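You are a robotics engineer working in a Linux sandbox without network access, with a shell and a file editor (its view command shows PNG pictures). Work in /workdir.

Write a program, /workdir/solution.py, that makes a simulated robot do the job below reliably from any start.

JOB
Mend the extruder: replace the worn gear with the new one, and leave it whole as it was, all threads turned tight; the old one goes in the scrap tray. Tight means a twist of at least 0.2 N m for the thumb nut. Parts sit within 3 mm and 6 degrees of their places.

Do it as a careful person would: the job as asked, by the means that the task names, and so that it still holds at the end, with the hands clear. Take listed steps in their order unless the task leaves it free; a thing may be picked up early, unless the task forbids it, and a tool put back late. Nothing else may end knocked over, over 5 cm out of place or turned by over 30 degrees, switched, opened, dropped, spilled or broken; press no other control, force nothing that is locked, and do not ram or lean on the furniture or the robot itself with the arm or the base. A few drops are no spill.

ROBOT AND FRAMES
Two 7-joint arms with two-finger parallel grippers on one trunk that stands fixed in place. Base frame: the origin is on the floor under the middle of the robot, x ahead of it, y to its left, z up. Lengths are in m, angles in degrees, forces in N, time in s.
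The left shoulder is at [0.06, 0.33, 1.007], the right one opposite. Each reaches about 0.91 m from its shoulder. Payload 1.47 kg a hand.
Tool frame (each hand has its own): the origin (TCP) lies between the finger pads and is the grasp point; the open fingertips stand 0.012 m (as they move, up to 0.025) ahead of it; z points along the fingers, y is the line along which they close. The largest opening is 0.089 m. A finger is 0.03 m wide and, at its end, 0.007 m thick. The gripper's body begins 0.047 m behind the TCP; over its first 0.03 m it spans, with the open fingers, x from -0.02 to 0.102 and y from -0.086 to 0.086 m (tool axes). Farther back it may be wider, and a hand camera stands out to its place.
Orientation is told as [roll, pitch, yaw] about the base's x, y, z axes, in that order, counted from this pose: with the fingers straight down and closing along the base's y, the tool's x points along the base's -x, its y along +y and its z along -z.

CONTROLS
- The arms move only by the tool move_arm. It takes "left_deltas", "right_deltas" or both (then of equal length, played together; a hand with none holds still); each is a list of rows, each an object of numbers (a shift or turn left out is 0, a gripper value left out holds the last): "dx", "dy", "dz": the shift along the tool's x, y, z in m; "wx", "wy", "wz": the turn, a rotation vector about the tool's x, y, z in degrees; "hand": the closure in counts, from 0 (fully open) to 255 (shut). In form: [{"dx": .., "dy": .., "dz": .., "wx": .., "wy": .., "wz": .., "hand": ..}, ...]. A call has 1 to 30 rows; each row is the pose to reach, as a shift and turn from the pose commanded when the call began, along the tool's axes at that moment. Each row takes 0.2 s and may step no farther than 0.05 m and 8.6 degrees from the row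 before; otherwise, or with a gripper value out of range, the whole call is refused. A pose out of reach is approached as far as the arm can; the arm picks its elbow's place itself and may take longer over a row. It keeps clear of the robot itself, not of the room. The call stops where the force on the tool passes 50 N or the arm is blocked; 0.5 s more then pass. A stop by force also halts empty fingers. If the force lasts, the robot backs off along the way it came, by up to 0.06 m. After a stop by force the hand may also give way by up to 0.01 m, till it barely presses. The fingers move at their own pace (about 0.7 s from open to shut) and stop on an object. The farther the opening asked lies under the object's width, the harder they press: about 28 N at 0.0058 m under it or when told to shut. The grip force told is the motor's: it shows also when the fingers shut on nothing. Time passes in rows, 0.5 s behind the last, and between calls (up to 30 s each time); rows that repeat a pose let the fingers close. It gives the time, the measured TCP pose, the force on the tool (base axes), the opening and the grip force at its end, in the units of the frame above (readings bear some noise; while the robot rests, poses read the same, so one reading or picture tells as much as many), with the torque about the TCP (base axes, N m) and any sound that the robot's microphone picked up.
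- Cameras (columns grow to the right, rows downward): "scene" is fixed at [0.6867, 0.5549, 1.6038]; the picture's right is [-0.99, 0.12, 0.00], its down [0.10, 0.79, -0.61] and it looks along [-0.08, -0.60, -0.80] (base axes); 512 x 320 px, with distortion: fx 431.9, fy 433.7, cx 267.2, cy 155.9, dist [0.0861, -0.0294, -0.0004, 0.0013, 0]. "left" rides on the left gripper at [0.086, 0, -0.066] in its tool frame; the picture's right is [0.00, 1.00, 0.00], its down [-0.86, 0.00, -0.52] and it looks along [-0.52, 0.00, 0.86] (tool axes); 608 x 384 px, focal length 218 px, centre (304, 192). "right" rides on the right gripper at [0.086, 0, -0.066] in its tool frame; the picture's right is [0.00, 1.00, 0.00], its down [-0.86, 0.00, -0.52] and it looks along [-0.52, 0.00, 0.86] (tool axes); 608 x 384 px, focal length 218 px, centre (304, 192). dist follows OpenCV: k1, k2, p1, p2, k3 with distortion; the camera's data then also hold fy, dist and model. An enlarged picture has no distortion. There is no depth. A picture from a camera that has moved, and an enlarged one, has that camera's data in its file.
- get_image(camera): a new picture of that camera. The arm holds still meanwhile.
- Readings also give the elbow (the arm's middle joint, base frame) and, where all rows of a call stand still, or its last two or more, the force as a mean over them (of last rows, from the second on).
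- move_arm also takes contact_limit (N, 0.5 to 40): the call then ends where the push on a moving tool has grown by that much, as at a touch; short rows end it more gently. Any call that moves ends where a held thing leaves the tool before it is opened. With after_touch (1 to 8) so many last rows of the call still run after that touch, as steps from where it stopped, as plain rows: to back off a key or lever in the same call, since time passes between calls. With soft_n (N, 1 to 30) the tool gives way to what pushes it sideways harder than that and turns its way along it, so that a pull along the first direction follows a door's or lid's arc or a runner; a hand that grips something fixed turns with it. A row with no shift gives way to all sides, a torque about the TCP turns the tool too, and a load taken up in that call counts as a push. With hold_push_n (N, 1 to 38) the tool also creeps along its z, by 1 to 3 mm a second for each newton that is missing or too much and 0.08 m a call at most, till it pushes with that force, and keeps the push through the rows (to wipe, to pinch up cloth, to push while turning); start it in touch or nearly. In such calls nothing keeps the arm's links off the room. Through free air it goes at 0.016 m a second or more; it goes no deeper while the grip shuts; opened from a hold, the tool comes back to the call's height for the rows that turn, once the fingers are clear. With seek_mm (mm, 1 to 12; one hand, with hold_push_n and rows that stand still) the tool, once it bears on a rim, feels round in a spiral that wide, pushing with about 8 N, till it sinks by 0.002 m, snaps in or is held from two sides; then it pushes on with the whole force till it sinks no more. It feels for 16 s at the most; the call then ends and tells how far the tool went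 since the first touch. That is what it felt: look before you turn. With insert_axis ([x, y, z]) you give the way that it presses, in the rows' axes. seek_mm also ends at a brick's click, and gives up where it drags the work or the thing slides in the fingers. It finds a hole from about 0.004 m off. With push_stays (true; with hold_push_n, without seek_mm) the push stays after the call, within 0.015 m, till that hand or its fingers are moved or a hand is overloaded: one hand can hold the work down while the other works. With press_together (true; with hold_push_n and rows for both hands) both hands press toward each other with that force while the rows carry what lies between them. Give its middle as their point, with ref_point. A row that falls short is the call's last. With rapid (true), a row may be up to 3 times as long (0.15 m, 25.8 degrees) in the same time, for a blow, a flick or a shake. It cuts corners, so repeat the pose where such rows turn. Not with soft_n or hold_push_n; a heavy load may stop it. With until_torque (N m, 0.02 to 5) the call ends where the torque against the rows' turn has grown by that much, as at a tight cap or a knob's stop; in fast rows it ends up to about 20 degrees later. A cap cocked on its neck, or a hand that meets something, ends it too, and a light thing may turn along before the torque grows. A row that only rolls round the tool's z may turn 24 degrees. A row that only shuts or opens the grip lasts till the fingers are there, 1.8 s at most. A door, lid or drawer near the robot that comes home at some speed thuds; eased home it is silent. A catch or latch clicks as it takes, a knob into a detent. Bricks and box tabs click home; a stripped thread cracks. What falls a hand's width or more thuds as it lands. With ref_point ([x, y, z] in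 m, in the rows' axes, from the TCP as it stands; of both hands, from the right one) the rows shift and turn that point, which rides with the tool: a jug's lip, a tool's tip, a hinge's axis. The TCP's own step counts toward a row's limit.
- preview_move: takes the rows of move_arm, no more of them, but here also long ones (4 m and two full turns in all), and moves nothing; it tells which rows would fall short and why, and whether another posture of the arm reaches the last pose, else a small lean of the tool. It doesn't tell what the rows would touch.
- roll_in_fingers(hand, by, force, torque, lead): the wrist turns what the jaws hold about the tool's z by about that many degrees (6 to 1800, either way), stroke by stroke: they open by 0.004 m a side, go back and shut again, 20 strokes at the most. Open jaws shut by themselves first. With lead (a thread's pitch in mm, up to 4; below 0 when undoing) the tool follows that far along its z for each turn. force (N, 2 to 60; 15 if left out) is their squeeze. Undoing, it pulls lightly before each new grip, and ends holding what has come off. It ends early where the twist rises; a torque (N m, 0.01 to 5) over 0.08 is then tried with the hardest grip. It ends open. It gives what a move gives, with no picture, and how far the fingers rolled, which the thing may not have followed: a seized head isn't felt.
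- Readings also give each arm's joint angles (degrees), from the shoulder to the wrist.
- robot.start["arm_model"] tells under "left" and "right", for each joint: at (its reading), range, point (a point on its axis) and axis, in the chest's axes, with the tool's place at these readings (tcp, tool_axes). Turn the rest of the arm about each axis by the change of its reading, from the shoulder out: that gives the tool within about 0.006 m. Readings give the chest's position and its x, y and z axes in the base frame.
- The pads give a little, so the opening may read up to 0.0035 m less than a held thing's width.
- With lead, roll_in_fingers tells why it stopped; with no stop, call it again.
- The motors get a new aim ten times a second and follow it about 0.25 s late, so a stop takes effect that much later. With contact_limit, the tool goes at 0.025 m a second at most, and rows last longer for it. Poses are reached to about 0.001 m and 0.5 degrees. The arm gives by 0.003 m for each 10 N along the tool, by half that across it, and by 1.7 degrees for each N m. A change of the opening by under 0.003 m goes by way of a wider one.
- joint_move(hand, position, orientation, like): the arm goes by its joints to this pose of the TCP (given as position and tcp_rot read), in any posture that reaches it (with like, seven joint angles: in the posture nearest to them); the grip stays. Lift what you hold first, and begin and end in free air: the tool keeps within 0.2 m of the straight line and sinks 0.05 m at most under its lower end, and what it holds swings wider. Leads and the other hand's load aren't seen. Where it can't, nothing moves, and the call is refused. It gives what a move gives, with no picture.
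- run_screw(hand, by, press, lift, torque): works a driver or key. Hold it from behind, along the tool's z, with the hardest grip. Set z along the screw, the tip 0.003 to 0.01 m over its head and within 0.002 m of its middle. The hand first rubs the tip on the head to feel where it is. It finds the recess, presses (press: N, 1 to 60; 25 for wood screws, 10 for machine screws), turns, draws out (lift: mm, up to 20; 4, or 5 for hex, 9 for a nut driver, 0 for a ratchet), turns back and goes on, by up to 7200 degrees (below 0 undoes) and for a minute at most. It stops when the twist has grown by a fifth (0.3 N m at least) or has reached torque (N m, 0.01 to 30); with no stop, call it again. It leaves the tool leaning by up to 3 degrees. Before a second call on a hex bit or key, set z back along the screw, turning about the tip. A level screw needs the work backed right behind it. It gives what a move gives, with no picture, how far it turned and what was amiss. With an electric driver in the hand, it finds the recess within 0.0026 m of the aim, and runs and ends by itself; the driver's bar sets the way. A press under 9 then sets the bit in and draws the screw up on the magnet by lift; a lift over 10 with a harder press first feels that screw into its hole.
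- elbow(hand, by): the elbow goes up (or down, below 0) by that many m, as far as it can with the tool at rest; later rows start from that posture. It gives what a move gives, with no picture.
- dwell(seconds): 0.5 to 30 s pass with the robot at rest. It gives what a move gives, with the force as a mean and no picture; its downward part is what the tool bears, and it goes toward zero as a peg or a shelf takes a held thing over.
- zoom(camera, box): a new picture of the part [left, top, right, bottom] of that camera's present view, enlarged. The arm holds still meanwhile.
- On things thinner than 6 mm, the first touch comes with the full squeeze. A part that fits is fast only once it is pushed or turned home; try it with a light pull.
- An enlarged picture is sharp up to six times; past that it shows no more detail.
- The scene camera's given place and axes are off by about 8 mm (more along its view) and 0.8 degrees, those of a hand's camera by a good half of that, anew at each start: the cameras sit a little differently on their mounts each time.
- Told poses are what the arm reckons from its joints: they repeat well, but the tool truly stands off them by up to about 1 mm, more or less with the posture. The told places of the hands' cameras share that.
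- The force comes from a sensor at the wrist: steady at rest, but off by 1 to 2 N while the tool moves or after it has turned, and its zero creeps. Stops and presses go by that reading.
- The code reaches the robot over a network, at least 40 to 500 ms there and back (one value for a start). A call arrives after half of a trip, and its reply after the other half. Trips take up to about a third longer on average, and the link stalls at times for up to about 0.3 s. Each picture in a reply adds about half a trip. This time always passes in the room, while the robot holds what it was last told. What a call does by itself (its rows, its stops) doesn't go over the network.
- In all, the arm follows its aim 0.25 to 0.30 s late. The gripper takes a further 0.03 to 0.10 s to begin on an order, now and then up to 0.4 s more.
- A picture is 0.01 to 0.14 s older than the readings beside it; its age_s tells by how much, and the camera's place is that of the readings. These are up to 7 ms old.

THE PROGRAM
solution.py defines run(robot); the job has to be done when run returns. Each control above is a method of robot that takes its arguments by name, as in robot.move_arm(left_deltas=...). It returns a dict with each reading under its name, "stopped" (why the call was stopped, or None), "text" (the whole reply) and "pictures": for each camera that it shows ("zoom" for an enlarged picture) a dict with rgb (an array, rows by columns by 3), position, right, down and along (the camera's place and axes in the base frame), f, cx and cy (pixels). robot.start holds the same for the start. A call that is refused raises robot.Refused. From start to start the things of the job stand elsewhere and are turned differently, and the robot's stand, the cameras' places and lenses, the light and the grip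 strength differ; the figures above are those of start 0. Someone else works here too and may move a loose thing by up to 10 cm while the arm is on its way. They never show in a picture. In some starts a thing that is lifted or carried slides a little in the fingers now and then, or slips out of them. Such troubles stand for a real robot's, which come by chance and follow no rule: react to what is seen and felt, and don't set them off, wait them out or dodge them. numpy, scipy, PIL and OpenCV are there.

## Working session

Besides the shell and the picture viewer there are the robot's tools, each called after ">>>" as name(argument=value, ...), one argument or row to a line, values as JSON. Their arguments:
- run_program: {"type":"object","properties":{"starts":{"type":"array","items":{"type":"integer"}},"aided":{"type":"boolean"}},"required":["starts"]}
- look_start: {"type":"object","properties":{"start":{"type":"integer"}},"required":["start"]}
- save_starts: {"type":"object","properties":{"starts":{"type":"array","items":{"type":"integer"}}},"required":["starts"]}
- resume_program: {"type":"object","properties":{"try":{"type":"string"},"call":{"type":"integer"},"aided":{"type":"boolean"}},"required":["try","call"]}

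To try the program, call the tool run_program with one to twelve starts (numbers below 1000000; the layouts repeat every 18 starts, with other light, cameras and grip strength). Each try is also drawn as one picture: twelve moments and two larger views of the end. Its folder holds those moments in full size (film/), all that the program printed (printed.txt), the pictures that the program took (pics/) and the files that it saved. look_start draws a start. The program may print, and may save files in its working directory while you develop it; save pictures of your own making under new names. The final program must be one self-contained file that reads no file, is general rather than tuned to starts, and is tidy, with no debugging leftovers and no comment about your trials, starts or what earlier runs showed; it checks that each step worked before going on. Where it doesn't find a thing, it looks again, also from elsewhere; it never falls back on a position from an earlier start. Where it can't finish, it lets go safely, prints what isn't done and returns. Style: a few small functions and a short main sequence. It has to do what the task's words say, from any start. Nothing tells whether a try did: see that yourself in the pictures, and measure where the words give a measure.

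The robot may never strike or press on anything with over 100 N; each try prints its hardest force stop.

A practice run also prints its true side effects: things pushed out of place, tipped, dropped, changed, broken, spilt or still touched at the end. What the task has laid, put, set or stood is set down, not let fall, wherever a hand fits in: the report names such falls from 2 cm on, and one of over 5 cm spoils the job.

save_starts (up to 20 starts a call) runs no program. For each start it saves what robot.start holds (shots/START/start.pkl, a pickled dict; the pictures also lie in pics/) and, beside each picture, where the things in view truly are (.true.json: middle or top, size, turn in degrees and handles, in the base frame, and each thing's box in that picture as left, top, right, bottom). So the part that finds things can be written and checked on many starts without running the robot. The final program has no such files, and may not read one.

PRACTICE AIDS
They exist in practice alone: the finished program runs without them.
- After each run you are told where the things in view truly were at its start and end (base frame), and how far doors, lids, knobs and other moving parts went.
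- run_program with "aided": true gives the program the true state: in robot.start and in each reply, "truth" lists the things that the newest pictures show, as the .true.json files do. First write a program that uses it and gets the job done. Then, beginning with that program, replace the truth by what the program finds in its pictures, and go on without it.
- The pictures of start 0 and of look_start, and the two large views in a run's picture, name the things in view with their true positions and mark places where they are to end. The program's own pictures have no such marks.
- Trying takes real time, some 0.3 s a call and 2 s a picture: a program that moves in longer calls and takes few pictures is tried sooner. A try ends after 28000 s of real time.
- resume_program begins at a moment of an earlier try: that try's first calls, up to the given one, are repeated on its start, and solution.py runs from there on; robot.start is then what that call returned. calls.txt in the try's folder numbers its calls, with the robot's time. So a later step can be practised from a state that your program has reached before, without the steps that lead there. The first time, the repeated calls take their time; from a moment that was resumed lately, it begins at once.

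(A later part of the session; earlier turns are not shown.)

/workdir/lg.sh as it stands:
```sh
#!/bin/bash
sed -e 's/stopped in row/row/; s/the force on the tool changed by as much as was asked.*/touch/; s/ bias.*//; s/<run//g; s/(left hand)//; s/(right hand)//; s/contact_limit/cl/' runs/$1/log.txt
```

```bash
cd /workdir
./lg.sh 010_start0 | grep -n "TEST\|TROUBLE" | head -n 14 | cut -c1-200; ./lg.sh 010_start0 | sed -n '/TEST flipping thumb/,$p' | head -n 64 | cut -c1-200
```

```text
9:TEST found new gear [712.6 143.  750.3] tilt 1 ([0.71, 0.143, 0.75], 166.0, 0)
83:TEST flipping thumb nut
96:TROUBLE the thumb nut has slipped out of the fingers newg([0.71,0.143,0.75],166.0,0) gear([0.678,0.057,0.826],-135.0,0) thumb([0.571,0.111,0.747],67.0,180) worn([0.678,0.058,0.81],-135.0,0) extru([
109:TEST found thumb nut [571.7 112.7 747.5] tilt 1 ([0.571, 0.111, 0.747], 67.0, 180)
130:TEST righting thumb nut ([0.632, 0.169, 0.747], 124.0, 180)
135:TEST found thumb nut [631.7 171.  747.1] tilt 180 ([0.632, 0.169, 0.747], 124.0, 180)
216:TROUBLE the thumb nut has slipped out of the fingers newg([0.71,0.143,0.75],166.0,0) gear([0.678,0.057,0.826],-135.0,0) thumb([0.507,0.039,0.747],77.0,180) worn([0.678,0.058,0.81],-135.0,0) extru(
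222:TROUBLE the hand did not get there (out of reach) newg([0.71,0.143,0.75],166.0,0) gear([0.678,0.057,0.826],-135.0,0) thumb([0.507,0.039,0.747],77.0,180) worn([0.678,0.058,0.81],-135.0,0) extru([0.
227:TROUBLE the hand did not get there (out of reach) newg([0.71,0.143,0.75],166.0,0) gear([0.678,0.057,0.826],-135.0,0) thumb([0.507,0.039,0.747],77.0,180) worn([0.678,0.058,0.81],-135.0,0) extru([0.
232:TROUBLE the hand did not get there (out of reach) newg([0.71,0.143,0.75],166.0,0) gear([0.678,0.057,0.826],-135.0,0) thumb([0.507,0.039,0.747],77.0,180) worn([0.678,0.058,0.81],-135.0,0) extru([0.
234:TEST righted thumb nut ([0.507, 0.039, 0.747], 77.0, 180)
235:TEST flipping new gear
237:TROUBLE the hand did not get there (out of reach) newg([0.71,0.143,0.75],166.0,0) gear([0.678,0.057,0.826],-135.0,0) thumb([0.507,0.039,0.747],77.0,180) worn([0.678,0.058,0.81],-135.0,0) extru([0.
242:TROUBLE the hand did not get there (out of reach) newg([0.71,0.143,0.75],166.0,0) gear([0.678,0.057,0.826],-135.0,0) thumb([0.507,0.039,0.747],77.0,180) worn([0.678,0.058,0.81],-135.0,0) extru([0.
TEST flipping thumb nut
  #86 t148 _dropping_play<travel<hover<approa n3 h  p[631.3 166.9 889.7] r[0.1, 0.7, -60.9] F[0.3, 0.7, 0.3] Mz-0.01 gap39.3
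  #87 t151 _dropping_play<travel<hover<approa n9 h142  p[633.2 175.9 889.8] r[-0.1, -29.8, -98.3] F[0.5, 0.5, 0.1] Mz-0.03 gap39.3
  #88 t155 _dropping_play<feel<travel<hover n17 h {'cl': 8} p[633.6 176.9 809. ] r[-0.2, -29.8, -98.1] F[-0.2, -0.5, 0.3] Mz0.01 gap39.3
FIT #89 nut sight<hover<approach share 0.48 at [632.9 167.8 751.1] yaw 53.2 lean 0.6 moved [-0.1 -0.3  4.4] intool [19.7  0.1 54.5] true ([0.632, 0.169, 0.747], -128.0, 0) cpu 0.6
FIT #89 nut sight<hover<approach share 0.92 at [632.9 167.8 746.1] yaw -127.2 lean 179.3 moved [-0.1 -0.3 -0.6] intool [22.1  0.1 58.8] true ([0.632, 0.169, 0.747], -128.0, 0) cpu 0.5
  #90 t159 _dropping_play<feel<approach<take n7 h {'cl': 5} p[633.4 177.5 788.6] r[-0.1, -29.8, -97.1] F[0.6, -0.4, -0.3] Mz-0.05 gap39.3
  #91 t161 _dropping_play<feel<approach<take n7 h {'cl': 5} p[633.5 177.9 768.4] r[-0.1, -29.8, -97.1] F[-0.2, 0.1, 1.4] Mz-0.01 gap39.3
  #92 t163 _dropping_play<grip<close_on<take< n2 h255  p[633.8 177.8 769.1] r[-0.1, -29.8, -97.1] F[0.5, 0.3, 2.7] Mz0.0 gap24.1
  #93 t164 _dropping_play<feel<lower<lift n4 h {'cl': 5} p[633.5 177.1 778.3] r[-0.1, -29.7, -97.1] F[-0.4, -0.3, -0.9] Mz0.03 gap24.1
FIT #94 nut sight_held<lift<lift<take share 0.94 at [633.3 168.6 755.8] yaw -144.2 lean 178.7 moved [0.4 1.6 0.5] intool [ 2.8  0.1 23.8] true ([0.632, 0.169, 0.757], -119.0, 1) cpu 0.8
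  #95 t168 _dropping_play<travel<set_down<lay n6 h  p[633.3 177.2 890.2] r[-0.1, -29.8, -97.1] F[0.2, 0.2, -0.8] Mz-0.01 gap24.1
  #96 t172 _dropping_play<travel<set_down<lay n24 h  p[567.5 106.4 889. ] r[0.0, 13.7, -159.8] F[-0.7, -0.8, 0.2] Mz0.03 gap0.0 STOP row 16 : the held thing left the tool; the commanded pose is now th
TROUBLE the thumb nut has slipped out of the fingers newg([0.71,0.143,0.75],166.0,0) gear([0.678,0.057,0.826],-135.0,0) thumb([0.571,0.111,0.747],67.0,180) worn([0.678,0.058,0.81],-135.0,0) extru([0.6
Mishap: the thumb nut has slipped out of the fingers.
  #97 t173 _dropping_play<grip<back_off<attem n2 h221  p[568.8 107.5 888.9] r[0.0, 13.8, -159.6] F[0.2, 0.0, -0.2] Mz0.02 gap11.9
  #98 t175 _dropping_play<feel<lower<back_off n7 h {'cl': 10} p[568.4 106.9 919.7] r[0.0, 13.8, -159.6] F[0.2, -0.1, 0.1] Mz0.0 gap11.9
  #99 t176 _dropping_play<travel<overviews<fi n2 h  p[568.6 107.5 989.9] r[0.0, 13.8, -159.6] F[-0.1, -0.1, 0.4] Mz0.0 gap11.9
  #100 t182 _dropping_play<travel<overviews<fi n24 h0  p[673.2  60.6 989.9] r[-0.1, 0.6, 23.7] F[0.3, -0.1, -0.5] Mz-0.04 gap88.8
  #101 t183 _dropping_play<travel<overviews<fi n1 h0  p[677.3  58.2 989.8] r[0.2, -0.2, 16.1] F[-0.3, 0.4, -0.4] Mz-0.05 gap88.8
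FIT #103 nut find<hover<approach share 0.16 at [697.2  51.4 835.5] yaw -135.3 lean 0.7 moved [-10.7 -11.1  -0.6] intool [-16.4 -12.4 153.7] true ([0.571, 0.111, 0.747], 67.0, 180) cpu 0.5
FIT #103 nut find<hover<approach share 0.17 at [708.4  55.6 799.8] yaw 34.2 lean 179.8 moved [  0.6  -6.9 -36.3] intool [-28.3 -11.6 189.5] true ([0.571, 0.111, 0.747], 67.0, 180) cpu 0.3
FIT #103 nut find<hover<approach share 0.34 at [683.   53.6 854.3] yaw -163.8 lean 89.5 moved [-24.9  -8.9  18.2] intool [ -3.5  -6.3 134.9] true ([0.571, 0.111, 0.747], 67.0, 180) cpu 2.0
FIT #103 nut find<hover<approach share 0.25 at [710.7  59.2 800.2] yaw -138.9 lean 44.7 moved [  2.9  -3.3 -35.9] intool [-31.5  -8.8 189.1] true ([0.571, 0.111, 0.747], 67.0, 180) cpu 2.1
  #104 t192 _dropping_play<travel<overviews<fi n12 h0  p[677.4  58.5 990.3] r[0.0, -0.2, 106.6] F[-0.2, -0.2, 0.2] Mz-0.02 gap88.8
FIT #106 nut find<hover<approach share 0.87 at [571.7 112.7 747.5] yaw 4.3 lean 1.0 moved [-6.3  7.7 -1.6] intool [-82.1  86.4 242.1] true ([0.571, 0.111, 0.747], 67.0, 180) cpu 0.4
TEST found thumb nut [571.7 112.7 747.5] tilt 1 ([0.571, 0.111, 0.747], 67.0, 180)
  #107 t194 _dropping_play<travel<hover<approa n4 h142  p[570.5 113.  890.7] r[-0.1, 0.0, 104.2] F[-0.1, 0.0, 0.1] Mz-0.01 gap39.6
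  #108 t199 _dropping_play<feel<travel<hover n17 h {'cl': 8} p[571.4 113.6 807. ] r[0.0, -0.2, 104.2] F[-0.2, 0.0, 0.7] Mz0.0 gap39.6
FIT #109 nut sight<hover<approach share 0.88 at [571.8 111.  746.1] yaw 7.3 lean 0.7 moved [ 0.1 -1.7 -1.4] intool [ 2.3  0.8 60.6] true ([0.571, 0.111, 0.747], 67.0, 180) cpu 0.5
  #110 t202 _dropping_play<feel<approach<take n8 h {'cl': 5} p[570.6 112.3 785.6] r[0.1, -0.2, 107.1] F[0.2, -0.3, -0.2] Mz0.0 gap39.6
  #111 t204 _dropping_play<feel<approach<take n7 h {'cl': 5} p[571.  111.5 765.1] r[0.1, -0.2, 107.1] F[-0.1, -0.3, -0.6] Mz-0.01 gap39.6
  #112 t206 _dropping_play<grip<close_on<take< n2 h255  p[571.1 111.5 765.4] r[0.1, -0.2, 107.6] F[0.1, 0.1, -0.2] Mz0.0 gap26.1
  #113 t207 _dropping_play<feel<lower<lift n4 h {'cl': 5} p[570.8 111.7 775.3] r[0.1, -0.2, 107.6] F[-0.1, 0.1, -0.5] Mz-0.01 gap26.1
FIT #114 nut sight_held<lift<lift<take share 0.90 at [571.9 111.  756.1] yaw 6.4 lean 0.8 moved [ 0.5 -0.2  0.1] intool [ 0.4  0.1 18.8] true ([0.571, 0.111, 0.757], 67.0, 180) cpu 1.7
  #115 t211 _dropping_play<travel<set_down<lay n6 h  p[570.6 111.7 890.4] r[0.0, -0.2, 107.6] F[0.1, 0.3, -0.6] Mz0.0 gap26.1
  #116 t214 _dropping_play<travel<set_down<lay n8 h  p[630.3 169.1 890.6] r[0.0, 0.7, 164.1] F[0.3, 0.0, -0.2] Mz0.01 gap26.1
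  #117 t218 _dropping_play<feel<travel<set_dow n20 h {'cl': 8} p[630.4 168.9 790.7] r[-0.1, 0.5, 164.5] F[0.0, 0.4, -0.2] Mz0.0 gap26.1
FIT #119 nut sight_held<set_down<lay_aside<<lambda> share 0.90 at [631.8 168.6 771. ] yaw 63.2 lean 0.3 moved [-0.  -0.2  0. ] intool [ 0.4  0.  18.8] true ([0.631, 0.169, 0.772], 124.0, 179) cpu 1.4
  #120 t222 _dropping_play<feel<set_down<lay_a n6 h {'cl': 3} p[630.  168.6 773.6] r[0.0, 0.5, 164.5] F[-0.1, -0.1, -0.4] Mz0.0 gap26.1
  #121 t224 _dropping_play<feel<lower<set_down n5 h {'cl': 3} p[630.6 168.8 765.5] r[-0.1, 0.6, 164.5] F[0.2, -0.2, -0.2] Mz-0.01 gap26.1 STOP row 5 : touch
  #122 t225 _dropping_play<grip<let_go<set_dow n2 h142  p[630.6 168.8 765.5] r[-0.1, 0.6, 164.5] F[0.2, -0.3, 0.0] Mz0.0 gap39.9
  #123 t226 _dropping_play<rise<let_go n3 h  p[629.8 168.7 794.9] r[-0.1, 0.5, 164.5] F[-0.3, -0.2, -0.4] Mz-0.01 gap39.9
FIT #124 nut sight<set_down<lay_aside share 0.85 at [631.8 168.8 746.1] yaw 63.4 lean 0.7 moved [-0.2  0.3  0.2] intool [ 0.3 -0.4 48.6] true ([0.632, 0.169, 0.747], 124.0, 180) cpu 0.7
FIT #124 nut sight<set_down<lay_aside share 0.82 at [631.7 168.8 741.1] yaw -116.2 lean 179.3 moved [-0.3  0.3 -4.8] intool [ 0.2 -0.4 53.6] true ([0.632, 0.169, 0.747], 124.0, 180) cpu 0.5
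FIT #124 nut sight<set_down<lay_aside share 0.44 at [624.5 170.1 739.2] yaw 78.2 lean 90.2 moved [-7.5  1.6 -6.6] intool [-7.1  0.2 55.4] true ([0.632, 0.169, 0.747], 124.0, 180) cpu 2.5
FIT #124 nut sight<set_down<lay_aside share 0.39 at [633.  167.9 745. ] yaw 60.7 lean 42.4 moved [ 1.1 -0.6 -0.8] intool [ 1.7  0.1 49.7] true ([0.632, 0.169, 0.747], 124.0, 180) cpu 3.1
TEST righting thumb nut ([0.632, 0.169, 0.747], 124.0, 180)
  #125 t235 _dropping_play<travel<overviews<fi n5 h  p[629.4 168.2 989.3] r[-0.1, 0.6, 164.5] F[0.1, -0.5, -0.5] Mz-0.01 gap39.9
  #126 t238 _dropping_play<travel<overviews<fi n8 h0  p[675.8  58.3 990. ] r[-0.1, 0.0, 106.1] F[0.2, -0.4, -0.8] Mz-0.02 gap88.8
FIT #128 nut find<hover<approach share 0.88 at [630.8 173.9 737.5] yaw 1.4 lean 1.8 moved [ -3.    8.6 -11.6] intool [-124.6   12.2  251.6] true ([0.632, 0.169, 0.747], 124.0, 180) cpu 0.2
FIT #128 nut find<hover<approach share 0.88 at [631.7 171.  747.1] yaw -178.2 lean 179.5 moved [-2.1  5.6 -2. ] intool [-121.6   12.2  242.1] true ([0.632, 0.169, 0.747], 124.0, 180) cpu 0.3
TEST found thumb nut [631.7 171.  747.1] tilt 180 ([0.632, 0.169, 0.747], 124.0, 180)
  #129 t243 _dropping_play<travel<hover<approa n16 h142  p[619.8 170.9 890. ] r[-0.3, 49.9, -178.6] F[0.7, -0.2, 0.1] Mz0.0 gap39.6
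  #130 t248 _dropping_play<feel<travel<hover n17 h {'cl': 8} p[619.8 171.  807.1] r[-0.4, 49.9, -178.6] F[-0.3, -0.1, 0.1] Mz0.02 gap39.6
FIT #131 nut sight<hover<approach share 0.96 at [631.5 168.7 742.2] yaw -175.7 lean 1.9 moved [-0.2 -2.3 -4.9] intool [-42.8   2.8  50. ] true ([0.632, 0.169, 0.747], 124.0, 180) cpu 0.5
FIT #131 nut sight<hover<approach share 0.81 at [631.7 168.7 746.9] yaw 4.0 lean 179.2 moved [-0.  -2.3 -0.2] intool [-39.    2.8  47. ] true ([0.632, 0.169, 0.747], 124.0, 180) cpu 0.4
FIT #131 nut sight<hover<approach share 0.21 at [627.1 168.  741.7] yaw -92.3 lean 89.2 moved [-4.6 -3.  -5.4] intool [-46.    3.4  46.9] true ([0.632, 0.169, 0.747], 124.0, 180) cpu 1.9
FIT #131 nut sight<hover<approach share 0.42 at [632.1 167.4 743.1] yaw -178.3 lean 37.7 moved [ 0.4 -3.6 -4. ] intool [-41.7   4.1  49.8] true ([0.632, 0.169, 0.747], 124.0, 180) cpu 2.1
  #132 t255 _dropping_play<feel<approach<take n7 h {'cl': 5} p[619.5 168.3 787.8] r[-0.2, 49.9, -176.4] F[0.5, -0.1, 0.1] Mz0.02 gap39.6
  #133 t257 _dropping_play<feel<approach<take n7 h {'cl': 5} p[619.5 168.2 767.5] r[-0.2, 49.8, -176.4] F[-0.1, 0.0, 0.0] Mz0.0 gap39.6
  #134 t259 _dropping_play<grip<close_on<take< n2 h255  p[619.6 168.2 767.8] r[-0.1, 49.9, -176.3] F[-0.2, 0.3, 0.3] Mz-0.03 gap24.1
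  #135 t260 _dropping_play<feel<lower<lift n4 h {'cl': 5} p[619.7 168.  777.6] r[-0.2, 49.8, -176.4] F[0.4, 0.1, -0.2] Mz-0.01 gap24.1
FIT #136 nut sight_held<lift<lift<take share 0.83 at [633.3 168.7 756.4] yaw -5.1 lean 179.2 moved [ 1.6 -0.1 -0.3] intool [-7.7  0.1 23.3] true ([0.633, 0.169, 0.757], 115.0, 179) cpu 0.9
```

```bash
cd /workdir; ls; ls dev dev_009; wc -l dev/*.py; cat dev/build.sh; cat lg.sh
```

```text
base.py
dev
dev_009
kin.py
lg.sh
m.py
pics
runs
s1.png
s2.png
shares.py
sheet.py
shots
solution.py
start0
dev:
C1.npy
build.sh
dbg.py
f.py
geo.py
hand.py
head.py
job.py
seeing.py
solution_008.py
t1.py
t2.py
t3.py
t4.py
t5.py
t6.py
t7.py
t8.py
t9.py
util.py
x1.py
x2.py

dev_009:
C1.npy
build.sh
dbg.py
f.py
geo.py
hand.py
head.py
job.py
seeing.py
solution_008.py
t1.py
t2.py
t3.py
t4.py
t5.py
t6.py
t7.py
t8.py
t9.py
util.py
x1.py
    76 dev/dbg.py
    25 dev/f.py
   264 dev/geo.py
   175 dev/hand.py
     5 dev/head.py
   699 dev/job.py
    83 dev/seeing.py
  1074 dev/solution_008.py
    15 dev/t1.py
    25 dev/t2.py
    17 dev/t3.py
    27 dev/t4.py
    28 dev/t5.py
    17 dev/t6.py
    20 dev/t7.py
    13 dev/t8.py
    13 dev/t9.py
    52 dev/util.py
    11 dev/x1.py
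    80 dev/x2.py
  2719 total
#!/bin/bash
cd /workdir/dev; cat head.py geo.py seeing.py hand.py job.py "$@" > ../solution.py; python3 -c "import ast;ast.parse(open('/workdir/solution.py').read())" && wc -l ../solution.py
#!/bin/bash
sed -e 's/stopped in row/row/; s/the force on the tool changed by as much as was asked.*/touch/; s/ bias.*//; s/<run//g; s/(left hand)//; s/(right hand)//; s/contact_limit/cl/' runs/$1/log.txt
```

```bash
cd /workdir/dev; cat head.py geo.py seeing.py
```

```text
"""Mends the extruder: nut off, cover off, worn gear to the scrap tray, new gear on, cover on, nut tight.

One arm does the work. Things are spotted by colour and then measured by laying their edges on
enlarged pictures of the hand's camera, anew before every grasp and every fitting.
"""
from collections import deque

import cv2
import numpy as np
from scipy import ndimage
from scipy.spatial.transform import Rotation

MM = 0.001
UP = np.array([0.0, 0.0, 1.0])


# ---------------------------------------------------------------- poses (4 x 4 matrices)

def pose(position=(0, 0, 0), turn=(0, 0, 0)):
    """A pose from a position and a rotation vector in degrees."""
    T = np.eye(4)
    T[:3, :3] = Rotation.from_rotvec(turn, degrees=True).as_matrix()
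    T[:3, 3] = position
    return T


def shifted(T, by):
    return pose(by) @ T


def spin(degrees):
    return pose(turn=(0, 0, degrees))


def leaning(degrees):
    """A turn about y. On the tool, one above 0 raises the camera's side."""
    return pose(turn=(0, degrees, 0))


def lean_of(T):
    return np.degrees(np.arccos(np.clip(T[2, 2], -1, 1)))


def turn_of(T):
    return Rotation.from_matrix(T[:3, :3]).as_rotvec(degrees=True)


def yaw_of(T):
    return np.degrees(np.arctan2(T[1, 0], T[0, 0]))


def wrap(angle, period=360):
    return (angle + period / 2) % period - period / 2


def carry(T, points):
    return np.asarray(points, float) @ T[:3, :3].T + T[:3, 3]


inv = np.linalg.inv
FINGERS_DOWN = leaning(180)


def tool_pose(position, yaw):
    return pose(position, (0, 0, yaw)) @ FINGERS_DOWN


# ---------------------------------------------------------------- shapes, given in mm

class Prism:
    """A convex outline drawn out along z. A clear one hides nothing, a blank one shows no edges."""

    def __init__(self, outline, z0, z1, clear=False, blank=False):
        outline, n = np.array(outline, float) * MM, len(outline)
        low, high = (np.c_[outline, np.full(n, z * MM)] for z in (z0, z1))
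        side = np.roll(low, -1, 0) - low
        outward = np.cross(side, UP) / np.linalg.norm(side, axis=1, keepdims=True)
        self.normals = np.r_[outward, [-UP, UP]]
        self.offsets = np.r_[(outward * low).sum(1), -z0 * MM, z1 * MM]
        k = np.arange(n)
        self.starts = np.r_[low, high, low]
        self.spans = np.r_[side, side, high - low]
        self.faces = np.c_[np.r_[k, k, k], np.r_[[n] * n, [n + 1] * n, (k - 1) % n]]
        self.smooth = np.r_[[clear] * 2 * n, [clear or n > 8] * n]
        self.clear, self.blank = clear, blank

    def edges(self, eye, spacing):
        """Points on the edges that face the eye, and their directions."""
        facing = (self.normals @ eye > self.offsets)[self.faces].sum(1)
        shown = (facing == 1) | ((facing == 2) & ~self.smooth)
        starts, spans = self.starts[shown], self.spans[shown]
        lengths = np.linalg.norm(spans, axis=1)
        ends = np.cumsum(lengths)
        along = np.arange(spacing / 2, ends[-1], spacing)
        k = np.searchsorted(ends, along)
        part = 1 - (ends[k] - along) / lengths[k]
        return starts[k] + spans[k] * part[:, None], spans[k] / lengths[k, None]

    def distance(self, points):
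        return (points @ self.normals.T - self.offsets).max(-1)

    def hides(self, eye, points):
        rate = (points - eye) @ self.normals.T + 1e-12
        t = (self.offsets - 0.05 * MM - self.normals @ eye) / rate
        return np.where(rate < 0, t, 0).max(1) < np.where(rate > 0, t, 1).min(1)


def disc(radius, z0, z1, at=(0, 0), sides=32, **kind):
    a = np.arange(sides) * 2 * np.pi / sides
    return Prism(np.c_[np.cos(a), np.sin(a)] * radius + at, z0, z1, **kind)


def block(length, width, z0, z1, at=(0, 0), rounded=0, **kind):
    a = np.radians([90 * k + step for k in range(4) for step in ((0, 30, 60, 90) if rounded else (45,))])
    corners = np.repeat([(1, 1), (-1, 1), (-1, -1), (1, -1)], len(a) // 4, 0)
    outline = corners * (length / 2 - rounded, width / 2 - rounded) + np.c_[np.cos(a), np.sin(a)] * rounded
    return Prism(outline + at, z0, z1, **kind)


# ---------------------------------------------------------------- pictures

class View:
    """A picture with its camera's pose, and what is known to stand in the way in it."""

    def __init__(self, picture, correction=np.eye(4)):
        self.rgb, self.f = picture["rgb"], picture["f"]
        self.centre = np.array([picture["cx"], picture["cy"]]) - 0.5
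        told = pose(picture["position"])
        axes = np.c_[picture["right"], picture["down"], picture["along"]]
        told[:3, :3] = Rotation.from_matrix(axes).as_matrix()
        self.camera = told @ correction
        self.eye = self.camera[:3, 3]
        self.in_the_way, self.slopes = [], {}
        self.gain = np.ones(self.rgb.shape[:2] + (1,), np.float32)

    def pixels(self, points):
        p = (np.asarray(points) - self.eye) @ self.camera[:3, :3]
        return self.f * p[..., :2] / np.maximum(p[..., 2:], 1e-3) + self.centre

    def on_level(self, pixels, height):
        """Where the rays through these pixels meet the level plane of that height."""
        flat = (np.asarray(pixels, float) - self.centre) / self.f
        rays = np.concatenate([flat, np.ones_like(flat[..., :1])], -1) @ self.camera[:3, :3].T
        return self.eye + rays * (height - self.eye[2]) / rays[..., 2:]

    def pixel_size(self, point):
        return (point - self.eye) @ self.camera[:3, 2] / self.f

    def edges(self, shape, T, spacing=4):
        """The shape's visible edge points and directions, in its own frame."""
        eye = carry(inv(T), self.eye)
        spacing *= self.pixel_size(T[:3, 3])
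        points, along = map(np.concatenate, zip(*(p.edges(eye, spacing) for p in shape if not p.blank)))
        uv = self.pixels(carry(T, points))
        seen = ((uv > 3) & (uv < np.array(self.rgb.shape[1::-1]) - 4)).all(1)
        for other, place in [(shape, T)] + self.in_the_way:
            for prism in other:
                if not prism.clear:
                    seen &= ~prism.hides(carry(inv(place), self.eye), carry(inv(place) @ T, points))
        return points[seen], along[seen]

    def normals(self, points, along):
        t = self.pixels(points + 1e-4 * along) - self.pixels(points)
        return t[..., ::-1] * (1, -1) / (np.linalg.norm(t, axis=-1, keepdims=True) + 1e-9)

    def gradients(self, blur):
        if blur not in self.slopes:
            soft = cv2.GaussianBlur(np.log(self.rgb.astype(np.float32) + 25), (0, 0), 0.7)
            slopes = [np.gradient(soft, axis=k) * self.gain * 2.5 * blur for k in (1, 0)]
            self.slopes[blur] = [cv2.GaussianBlur(g, (0, 0), np.sqrt(blur ** 2 - 0.5)) for g in slopes]
        return self.slopes[blur]

    def bring_out_faint_edges(self, but=False):
        """For a clear thing: raises the contrast, and blanks the edges of what is known to lie behind it."""
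        blank = np.zeros(self.rgb.shape[:2], bool) | but
        for shape, T in self.in_the_way:
            u, v = self.pixels(carry(T, self.edges(shape, T, spacing=1)[0])).round().astype(int).T
            blank[v, u] = True
        self.gain = np.float32(2.5) * ~ndimage.binary_dilation(blank, iterations=4)[..., None]

    def hidden(self):
        """The pixels that the known things cover."""
        mask = np.zeros(self.rgb.shape[:2], np.uint8)
        for shape, T in self.in_the_way:
            for prism in shape:
                corners = np.clip(self.pixels(carry(T, prism.starts)), -5000, 5000)
                cv2.fillConvexPoly(mask, cv2.convexHull(corners.round().astype(np.int32)), 1)
        return ndimage.binary_dilation(mask, iterations=2)


def sample(image, uv):
    uv = uv.astype(np.float32)
    return cv2.remap(image, uv[..., 0], uv[..., 1], cv2.INTER_LINEAR)


def sharpness(gradients, uv, normals):
    """How clearly an edge runs across these normals at these pixels, from 0 to 1."""
    gx, gy = (sample(g, uv) for g in gradients)
    nx, ny = normals[..., :1].astype(np.float32), normals[..., 1:].astype(np.float32)
    across = np.linalg.norm(gx * nx + gy * ny, axis=-1)
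    along = np.linalg.norm(gx * ny - gy * nx, axis=-1)
    step = np.maximum(across - along, 0)
    return step / (step + 0.15)


def search(view, shape, T, shifts, blur):
    """The shift of T that lays the shape's edges best on the picture's: its score and the pose."""
    points, along = view.edges(shape, T, spacing=8)
    if len(points) < 10:
        return 0.0, T
    points, along = carry(T, points), along @ T[:3, :3].T
    uv = view.pixels(points + shifts[:, None])
    score = sharpness(view.gradients(blur), uv, view.normals(points, along)).mean(1)
    return score.max(), shifted(T, shifts[score.argmax()])


def refine(view, shape, T, freedom):
    """Draws a shape's edges onto the picture's. freedom: the likely error of T along (mm) and about
    (degrees) its own axes. Gives the pose and the share of the edges that were found."""
    start, gradients = T, view.gradients(1.0)
    scale = np.r_[[MM] * 3, [1] * 3] * freedom
    change, steps = np.zeros(6), np.arange(-12, 12.1, 0.5)
    moved = lambda c: start @ pose((c * scale)[:3], (c * scale)[3:])
    for width in (5, 4, 3, 2, 1.5, 1, 1, 0.8):
        points, along = view.edges(shape, T)
        if len(points) < 10:
            return start, 0.0
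        uv = view.pixels(carry(T, points))
        normals = view.normals(carry(T, points), along @ T[:3, :3].T)
        edge = sharpness(gradients, uv[:, None] + steps[:, None] * normals[:, None], normals[:, None])
        peak = (edge == ndimage.maximum_filter1d(edge, 5, axis=1)) * edge ** 2
        slope = np.stack([((view.pixels(carry(moved(change + 0.01 * e), points)) - uv) * normals).sum(1) * 100
                          for e in np.eye(6)], 1)
        step = np.zeros(6)
        for _ in range(4):
            pull = peak * np.exp(-0.5 * ((steps - (slope @ step)[:, None]) / width) ** 2)
            pull /= pull.sum(1, keepdims=True) + 0.04
            stiffness = slope.T * pull.sum(1) @ slope
            prior = 4 * width ** 2
            step = np.linalg.solve(stiffness + prior * np.eye(6), slope.T @ (pull @ steps) - prior * change)
        change = change + step
        T = moved(change)
    found = peak[:, np.abs(steps) <= 1.5].max(1) > 0.08
    counted = found | (sample(view.gain, uv[None])[0] > 0)
    unhidden = len(shape[0].edges(carry(inv(T), view.eye), 4 * view.pixel_size(T[:3, 3]))[0])
    return T, found.sum() / max(counted.sum(), 0.4 * unhidden)


def locate(view, shape, T, reach, depth, freedom, turns=(np.eye(4),)):
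    """Searches round T, by reach on the level and by depth along the line of sight, in each of the turns."""
    ray = T[:3, 3] - view.eye
    distance, pixel = np.linalg.norm(ray), view.pixel_size(T[:3, 3])
    radius = max(np.linalg.norm(prism.starts[:, :2], axis=1).max() for prism in shape)
    starts = [T @ turn for turn in turns]
    if shape[0].clear:
        view.bring_out_faint_edges()
    while True:
        blur = max(2.0, reach / pixel / 10)
        step = 1.5 * blur * pixel
        stride = step * distance / radius
        level = np.linspace(-reach, reach, 2 * int(np.ceil(reach / step)) + 1)
        deep = np.linspace(-depth, depth, 2 * int(np.ceil(depth / stride)) + 1)
        x, y, d = np.array(np.meshgrid(level, level, deep)).reshape(3, -1)
        shifts = np.c_[x, y, 0 * x] + d[:, None] * ray / distance
        starts = [best for _, best in sorted((search(view, shape, start, shifts, blur) for start in starts),
                                             key=lambda found: -found[0])[:3]]
        if blur == 2.0:
            return max((refine(view, shape, start, freedom) for start in starts), key=lambda found: found[1])
        reach, depth = 1.5 * step, min(depth, stride)


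# ---------------------------------------------------------------- the bench as a map

def colours(rgb):
    """Masks of what the pixels show, with the light evened out on the green bench."""
    soft = cv2.GaussianBlur(rgb.astype(np.float32) + 1, (0, 0), 0.8)
    r, g, b = soft.transpose(2, 0, 1)
    greenish = (g > r) & (g > 1.08 * b) & (g > 0.57 * (r + b)) & (g < 0.8 * (r + b)) & (g > 50)
    if greenish.any():
        soft *= (115, 145, 110) / np.median(soft[greenish], 0)
    r, g, b = soft.transpose(2, 0, 1)
    masks = {"bench": (g > 1.12 * r) & (g > 1.12 * b) & (g < 1.6 * r) & (g < 1.7 * b) & (g > 50),
             "red": (r > 1.7 * g) & (r > 1.9 * b) & (r > 55),
             "blue": (b > 1.5 * r) & (b > 1.1 * g),
             "brass": (g > 1.9 * b) & (r > 0.95 * g) & (r < 1.7 * g) & (r > 45)}
    masks["dark"] = (soft.max(2) < 75) & ~np.any(list(masks.values()), 0)
    coloured = masks["bench"] | masks["red"] | masks["blue"] | ndimage.binary_dilation(masks["brass"], iterations=2)
    masks["other"] = ndimage.binary_opening(~coloured, iterations=2)
    return masks


def blobs(view, mask, height, smallest, largest):
    """The middles of the mask's patches whose area on that level lies within the bounds, largest first."""
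    contours, _ = cv2.findContours(mask.astype(np.uint8), cv2.RETR_LIST, cv2.CHAIN_APPROX_SIMPLE)
    found = []
    for contour in contours:
        outline = view.on_level(contour[:, 0], height)[:, :2].astype(np.float32)
        area = cv2.contourArea(cv2.convexHull(outline))
        if smallest < area < largest and cv2.contourArea(contour, oriented=True) < 0:
            found.append((area, np.r_[cv2.minAreaRect(outline)[0], height]))
    return [middle for _, middle in sorted(found, key=lambda blob: -blob[0])]


class Bench:
    """What lies where on the bench, seen from above."""
    CELL, CORNER, SIZE = 0.004, np.array([0.1, -0.6]), (250, 300)
    UNKNOWN, FREE, BLUE, RED = range(4)

    def __init__(self, height):
        self.height = height
        self.cells = self.CORNER + self.CELL * np.indices(self.SIZE).transpose(1, 2, 0)
        self.kind = np.zeros(self.SIZE, int)

    def update(self, view):
        """Takes in what a picture shows steeply enough from above."""
        masks = colours(view.rgb)
        kind = np.select([view.hidden(), masks["bench"], masks["blue"], masks["red"]],
                         [-1, self.FREE, self.BLUE, self.RED], self.UNKNOWN)
        points = np.dstack([self.cells, np.full(self.SIZE, self.height)])
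        u, v = view.pixels(points).transpose(2, 0, 1)
        seen = ndimage.map_coordinates(kind, (v, u), order=0, cval=-1)
        near = np.linalg.norm(points - view.eye, axis=2) < 1.7 * (view.eye[2] - self.height)
        self.kind = np.where((seen >= 0) & near, seen, self.kind)

    def relief(self, extruder):
        """How high things may stand. Whatever is wide and no tray rises like the leaning leaflet."""
        grown = lambda mask, by: ndimage.distance_transform_edt(~mask) * self.CELL <= by
        wide = lambda mask, half: grown(~grown(~mask, half), half)
        blue = self.kind == self.BLUE
        strange = (self.kind == self.UNKNOWN) & (self.away(extruder) > 0.08)
        strange = wide(strange, 0.025) | wide(blue | strange, 0.06)
        slope = np.where(strange, 0.02 + 1.4 * self.CELL * ndimage.distance_transform_edt(strange), 0)
        heights = np.max([np.minimum(slope, 0.28), 0.010 * blue, 0.018 * (self.kind == self.RED)], 0)
        return ndimage.grey_dilation(heights, 3)

    def read(self, layer, points):
        index = np.rint((np.asarray(points)[..., :2] - self.CORNER) / self.CELL).astype(int)
        return layer[tuple(np.moveaxis(np.clip(index, 0, np.array(self.SIZE) - 1), -1, 0))]

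    def shows(self, kind, middle, radius):
        """Whether the bench is of that kind all round a point."""
        return np.mean(self.kind[self.away(middle) < radius] == kind) > 0.8

    def near_tray(self, point):
        return np.isin(self.kind[self.away(point) < 0.025], (self.BLUE, self.RED)).any()

    def away(self, point):
        return np.linalg.norm(self.cells - point[:2], axis=2)

    def room(self):
        """For each cell, how far the bare bench goes round it."""
        return ndimage.distance_transform_edt(self.kind == self.FREE) * self.CELL
```

```bash
cd /workdir/dev; cat hand.py
```

```text
# ---------------------------------------------------------------- a hand

class Trouble(Exception):
    """A step did not go as it should."""


FULL_GAP = 0.0888
MOUNT = pose((0.086, 0, -0.066)) @ leaning(-31.15) @ spin(90)
ACROSS = pose(turn=(90, 0, 0))
WRIST = np.array([(x, y, z) for y in (-0.05, 0, 0.05) for x, z in ((-0.06, -0.16), (-0.1, -0.21), (-0.125, -0.25))])


def fingertip(gap):
    """How far ahead of the TCP the fingertips stand; they swing on an arc."""
    return np.sqrt(0.055 ** 2 - (gap / 2 - 0.009) ** 2) - 0.0298


def fingers(gap):
    """The fingers and their links, in the tool's frame turned by ACROSS."""
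    half, tip = gap / 2 / MM, fingertip(gap) / MM
    shape = [block(76, 40, -50, 50, at=(0, -62), blank=True)]
    for side in (-1, 1):
        layer = lambda a, b: sorted((side * (half + a), side * (half + b)))
        shape += [block(29.5, 38, *layer(0.05, 2.4), at=(0, tip - 19.95), rounded=3.6),
                  block(28.85, 38, *layer(2.4, 7.6), at=(0, tip - 17.9), rounded=2.7),
                  block(28, 55, *layer(7.7, 16), at=(0, tip - 42), blank=True),
                  block(30, 45, *layer(1, 42), at=(0, tip - 60), blank=True)]
    return shape


def hand_outline(gap):
    """Points on the outside of the hand and on its camera's line of sight, in the tool's frame."""
    half, tip = gap / 2, fingertip(gap)
    points = [(x, side * (half + out), tip - back) for side in (-1, 1) for x in np.linspace(-0.015, 0.015, 5)
              for out, back in ((0, 0), (0.008, 0), (0, 0.012), (0.016, 0.014), (0.025, 0.03), (0.05, 0.055))]
    points += [(x, y, z) for y in (-0.035, 0, 0.035)
               for x, z in ((-0.045, -0.04), (-0.08, -0.09), (0.05, -0.035), (0.085, -0.035), (0.115, -0.035))]
    return np.array(points + [(0.086 * k, 0, 0.015 - 0.081 * k) for k in (0.3, 0.45, 0.6, 0.8)])


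class Hand:
    """One arm, moved by poses in the base frame."""

    def __init__(self, robot, side):
        self.robot, self.side = robot, side
        self.mirror = 1 if side == "left" else -1
        self.shoulder = np.add(robot.start["chest position"], robot.start["arm_model"][side]["point"][0])
        self.correction, self.bias = np.eye(4), np.zeros(3)
        self.read(robot.start)
        self.aim = self.at

    def read(self, reply):
        value = lambda name: np.array(reply[f"{self.side}_{name}"])
        turn = Rotation.from_euler("xyz", value("tcp_rot"), degrees=True).as_rotvec(degrees=True)
        self.at = pose(value("position") + self.bias, turn) @ FINGERS_DOWN
        self.gap, self.force, self.moment = value("finger_gap"), value("contact_force"), value("moment")

    def bearing(self, position):
        return np.degrees(np.arctan2(*(position - self.shoulder)[1::-1]))

    def heading(self, T):
        """The tool's yaw, counted from the arm's line. The wrist has its stop at 0 and 360."""
        return (yaw_of(T @ FINGERS_DOWN) - self.bearing(T[:3, 3])) % 360

    def headed(self, position, heading):
        return tool_pose(position, self.bearing(np.array(position)) + heading)

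    def overreach(self, T):
        """By how much the arm would have to be longer for this pose."""
        wrist = carry(T, (0, 0, -0.247)) - self.shoulder
        along = wrist @ T[:3, 2]
        return max(0.0, np.hypot(np.sqrt(wrist @ wrist - along ** 2) - 0.076, along) - 0.642)

    def drawn_in(self, T):
        inward = (self.shoulder - T[:3, 3]) * (1, 1, 0)
        while self.overreach(T) > 0:
            T = shifted(T, 0.002 * inward / np.linalg.norm(inward))
        return T

    def unfold(self, position, heading):
        """Goes there by the joints, into the posture with the elbow up."""
        bearing = self.bearing(np.array(position))
        like = [-self.mirror * bearing, 0, 0, 110, 0, 70, self.mirror * (heading - 180)]
        self.read(self.robot.joint_move(hand=self.side, position=[float(v) for v in position],
                                        orientation=[0, 0, float(wrap(bearing + heading))],
                                        like=[float(v) for v in like]))
        self.aim = self.at

    def play(self, steps, gap=None, **options):
        """Plays rows of (shift, turn) from the present aim. Gives why they were cut short, if they were."""
        rows = [dict(zip(("dx", "dy", "dz", "wx", "wy", "wz"), map(float, np.r_[step]))) for step in steps]
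        if gap is not None:
            rows[0]["hand"] = int(np.clip(round(255 * (1 - gap / FULL_GAP)), 0, 255))
        reply = self.robot.move_arm(**{f"{self.side}_deltas": rows}, **options)
        self.read(reply)
        cut_short = reply["stopped"] or ("out of reach" if "out of reach" in reply["text"] else None)
        self.aim = self.at if cut_short else self.aim @ pose(*steps[-1])
        return cut_short

    def path(self, start, goal, step):
        swing = self.heading(goal) - self.heading(start) + wrap(self.bearing(goal[:3, 3]) - self.bearing(start[:3, 3]))
        lean, shift = turn_of(inv(start) @ spin(-swing) @ goal), goal[:3, 3] - start[:3, 3]
        n = int(max(np.linalg.norm(shift) / step, (abs(swing) + np.linalg.norm(lean)) / 8)) + 1
        return [pose(start[:3, 3] + t * shift, (0, 0, t * swing)) @ pose(turn=turn_of(start)) @ pose(turn=t * lean)
                for t in np.arange(1, n + 1) / n]

    def follow(self, goals, step=0.04, gap=None, **options):
        poses = [T for a, b in zip([self.aim] + goals, goals) for T in self.path(a, b, step)]
        for k in range(0, len(poses), 24):
            relative = [inv(self.aim) @ T for T in poses[k:k + 24]]
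            cut_short = self.play([(T[:3, 3], turn_of(T)) for T in relative], gap, **options)
            if cut_short:
                return cut_short
        return None

    def move(self, *goals, **options):
        """A move through free air."""
        cut_short = self.follow(list(goals), **options)
        if cut_short:
            raise Trouble(f"a move was cut short ({cut_short})")

    def rise(self, by, **options):
        self.move(shifted(self.aim, by * UP), **options)

    def feel(self, goal, force):
        """Goes slowly, and stops at a touch. Gives why it stopped, if it did."""
        return self.follow([goal], step=0.005 if force > 6 else 0.003, contact_limit=force)

    def lower(self, by, force):
        return self.feel(shifted(self.aim, -by * UP), force)

    def grip(self, gap):
        self.play([((0, 0, 0), (0, 0, 0))] * 2, gap)

    def grips(self, width):
        return abs(self.gap - width) < 3.5 * MM

    def roll(self, degrees, advance=0.0, pace=20, **options):
        """Rolls about the tool's z, clockwise seen from behind, and advances along it."""
        n = min(30, int(np.ceil(abs(degrees) / pace)))
        steps = [((0, 0, advance * k / n), (0, 0, degrees * k / n)) for k in range(1, n + 1)]
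        return self.play(steps, **options)

    def view(self, picture):
        """The readings are brought in line with the camera's pose, so that seeing and moving agree."""
        view = View(picture, self.correction)
        tool = view.camera @ inv(MOUNT @ self.correction)
        self.bias = self.bias + (tool - self.at)[:3, 3]
        self.at, self.aim = tool, shifted(self.aim, (tool - self.aim)[:3, 3] / 2)
        view.in_the_way = [(fingers(self.gap), tool @ ACROSS)]
        return view

    def look(self):
        return self.view(self.robot.get_image(camera=self.side)["pictures"][self.side])

    def look_at(self, point, radius):
        """An enlarged picture of a ball round that point."""
        lens = self.robot.start["pictures"][self.side]
        size = np.array(lens["rgb"].shape[1::-1])
        x, y, depth = carry(inv(self.at @ MOUNT @ self.correction), point)
        box = size * np.clip(2 * lens["f"] * radius / max(depth, MM) / size[1], 1 / 6, 1)
        corner = np.clip(lens["f"] * np.array([x, y]) / max(depth, MM) + size / 2 - box / 2, 0, size - box)
        reply = self.robot.zoom(camera=self.side, box=[int(v) for v in np.r_[corner, corner + box]])
        return self.view(reply["pictures"]["zoom"])

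    def calibrate(self):
        """Finds how the camera sits on its mount from where it sees the fingers."""
        self.correction = np.eye(4)
        view = self.look_at(carry(self.at, (0, 0, 0.008)), 0.04)
        shape, told = view.in_the_way.pop()
        seen, share = locate(view, shape, told, 0.014, 0.014, (4, 4, 4, 0.2, 0.3, 0.05))
        self.correction = inv(view.camera) @ told @ inv(seen) @ view.camera
        return share > 0.6
```

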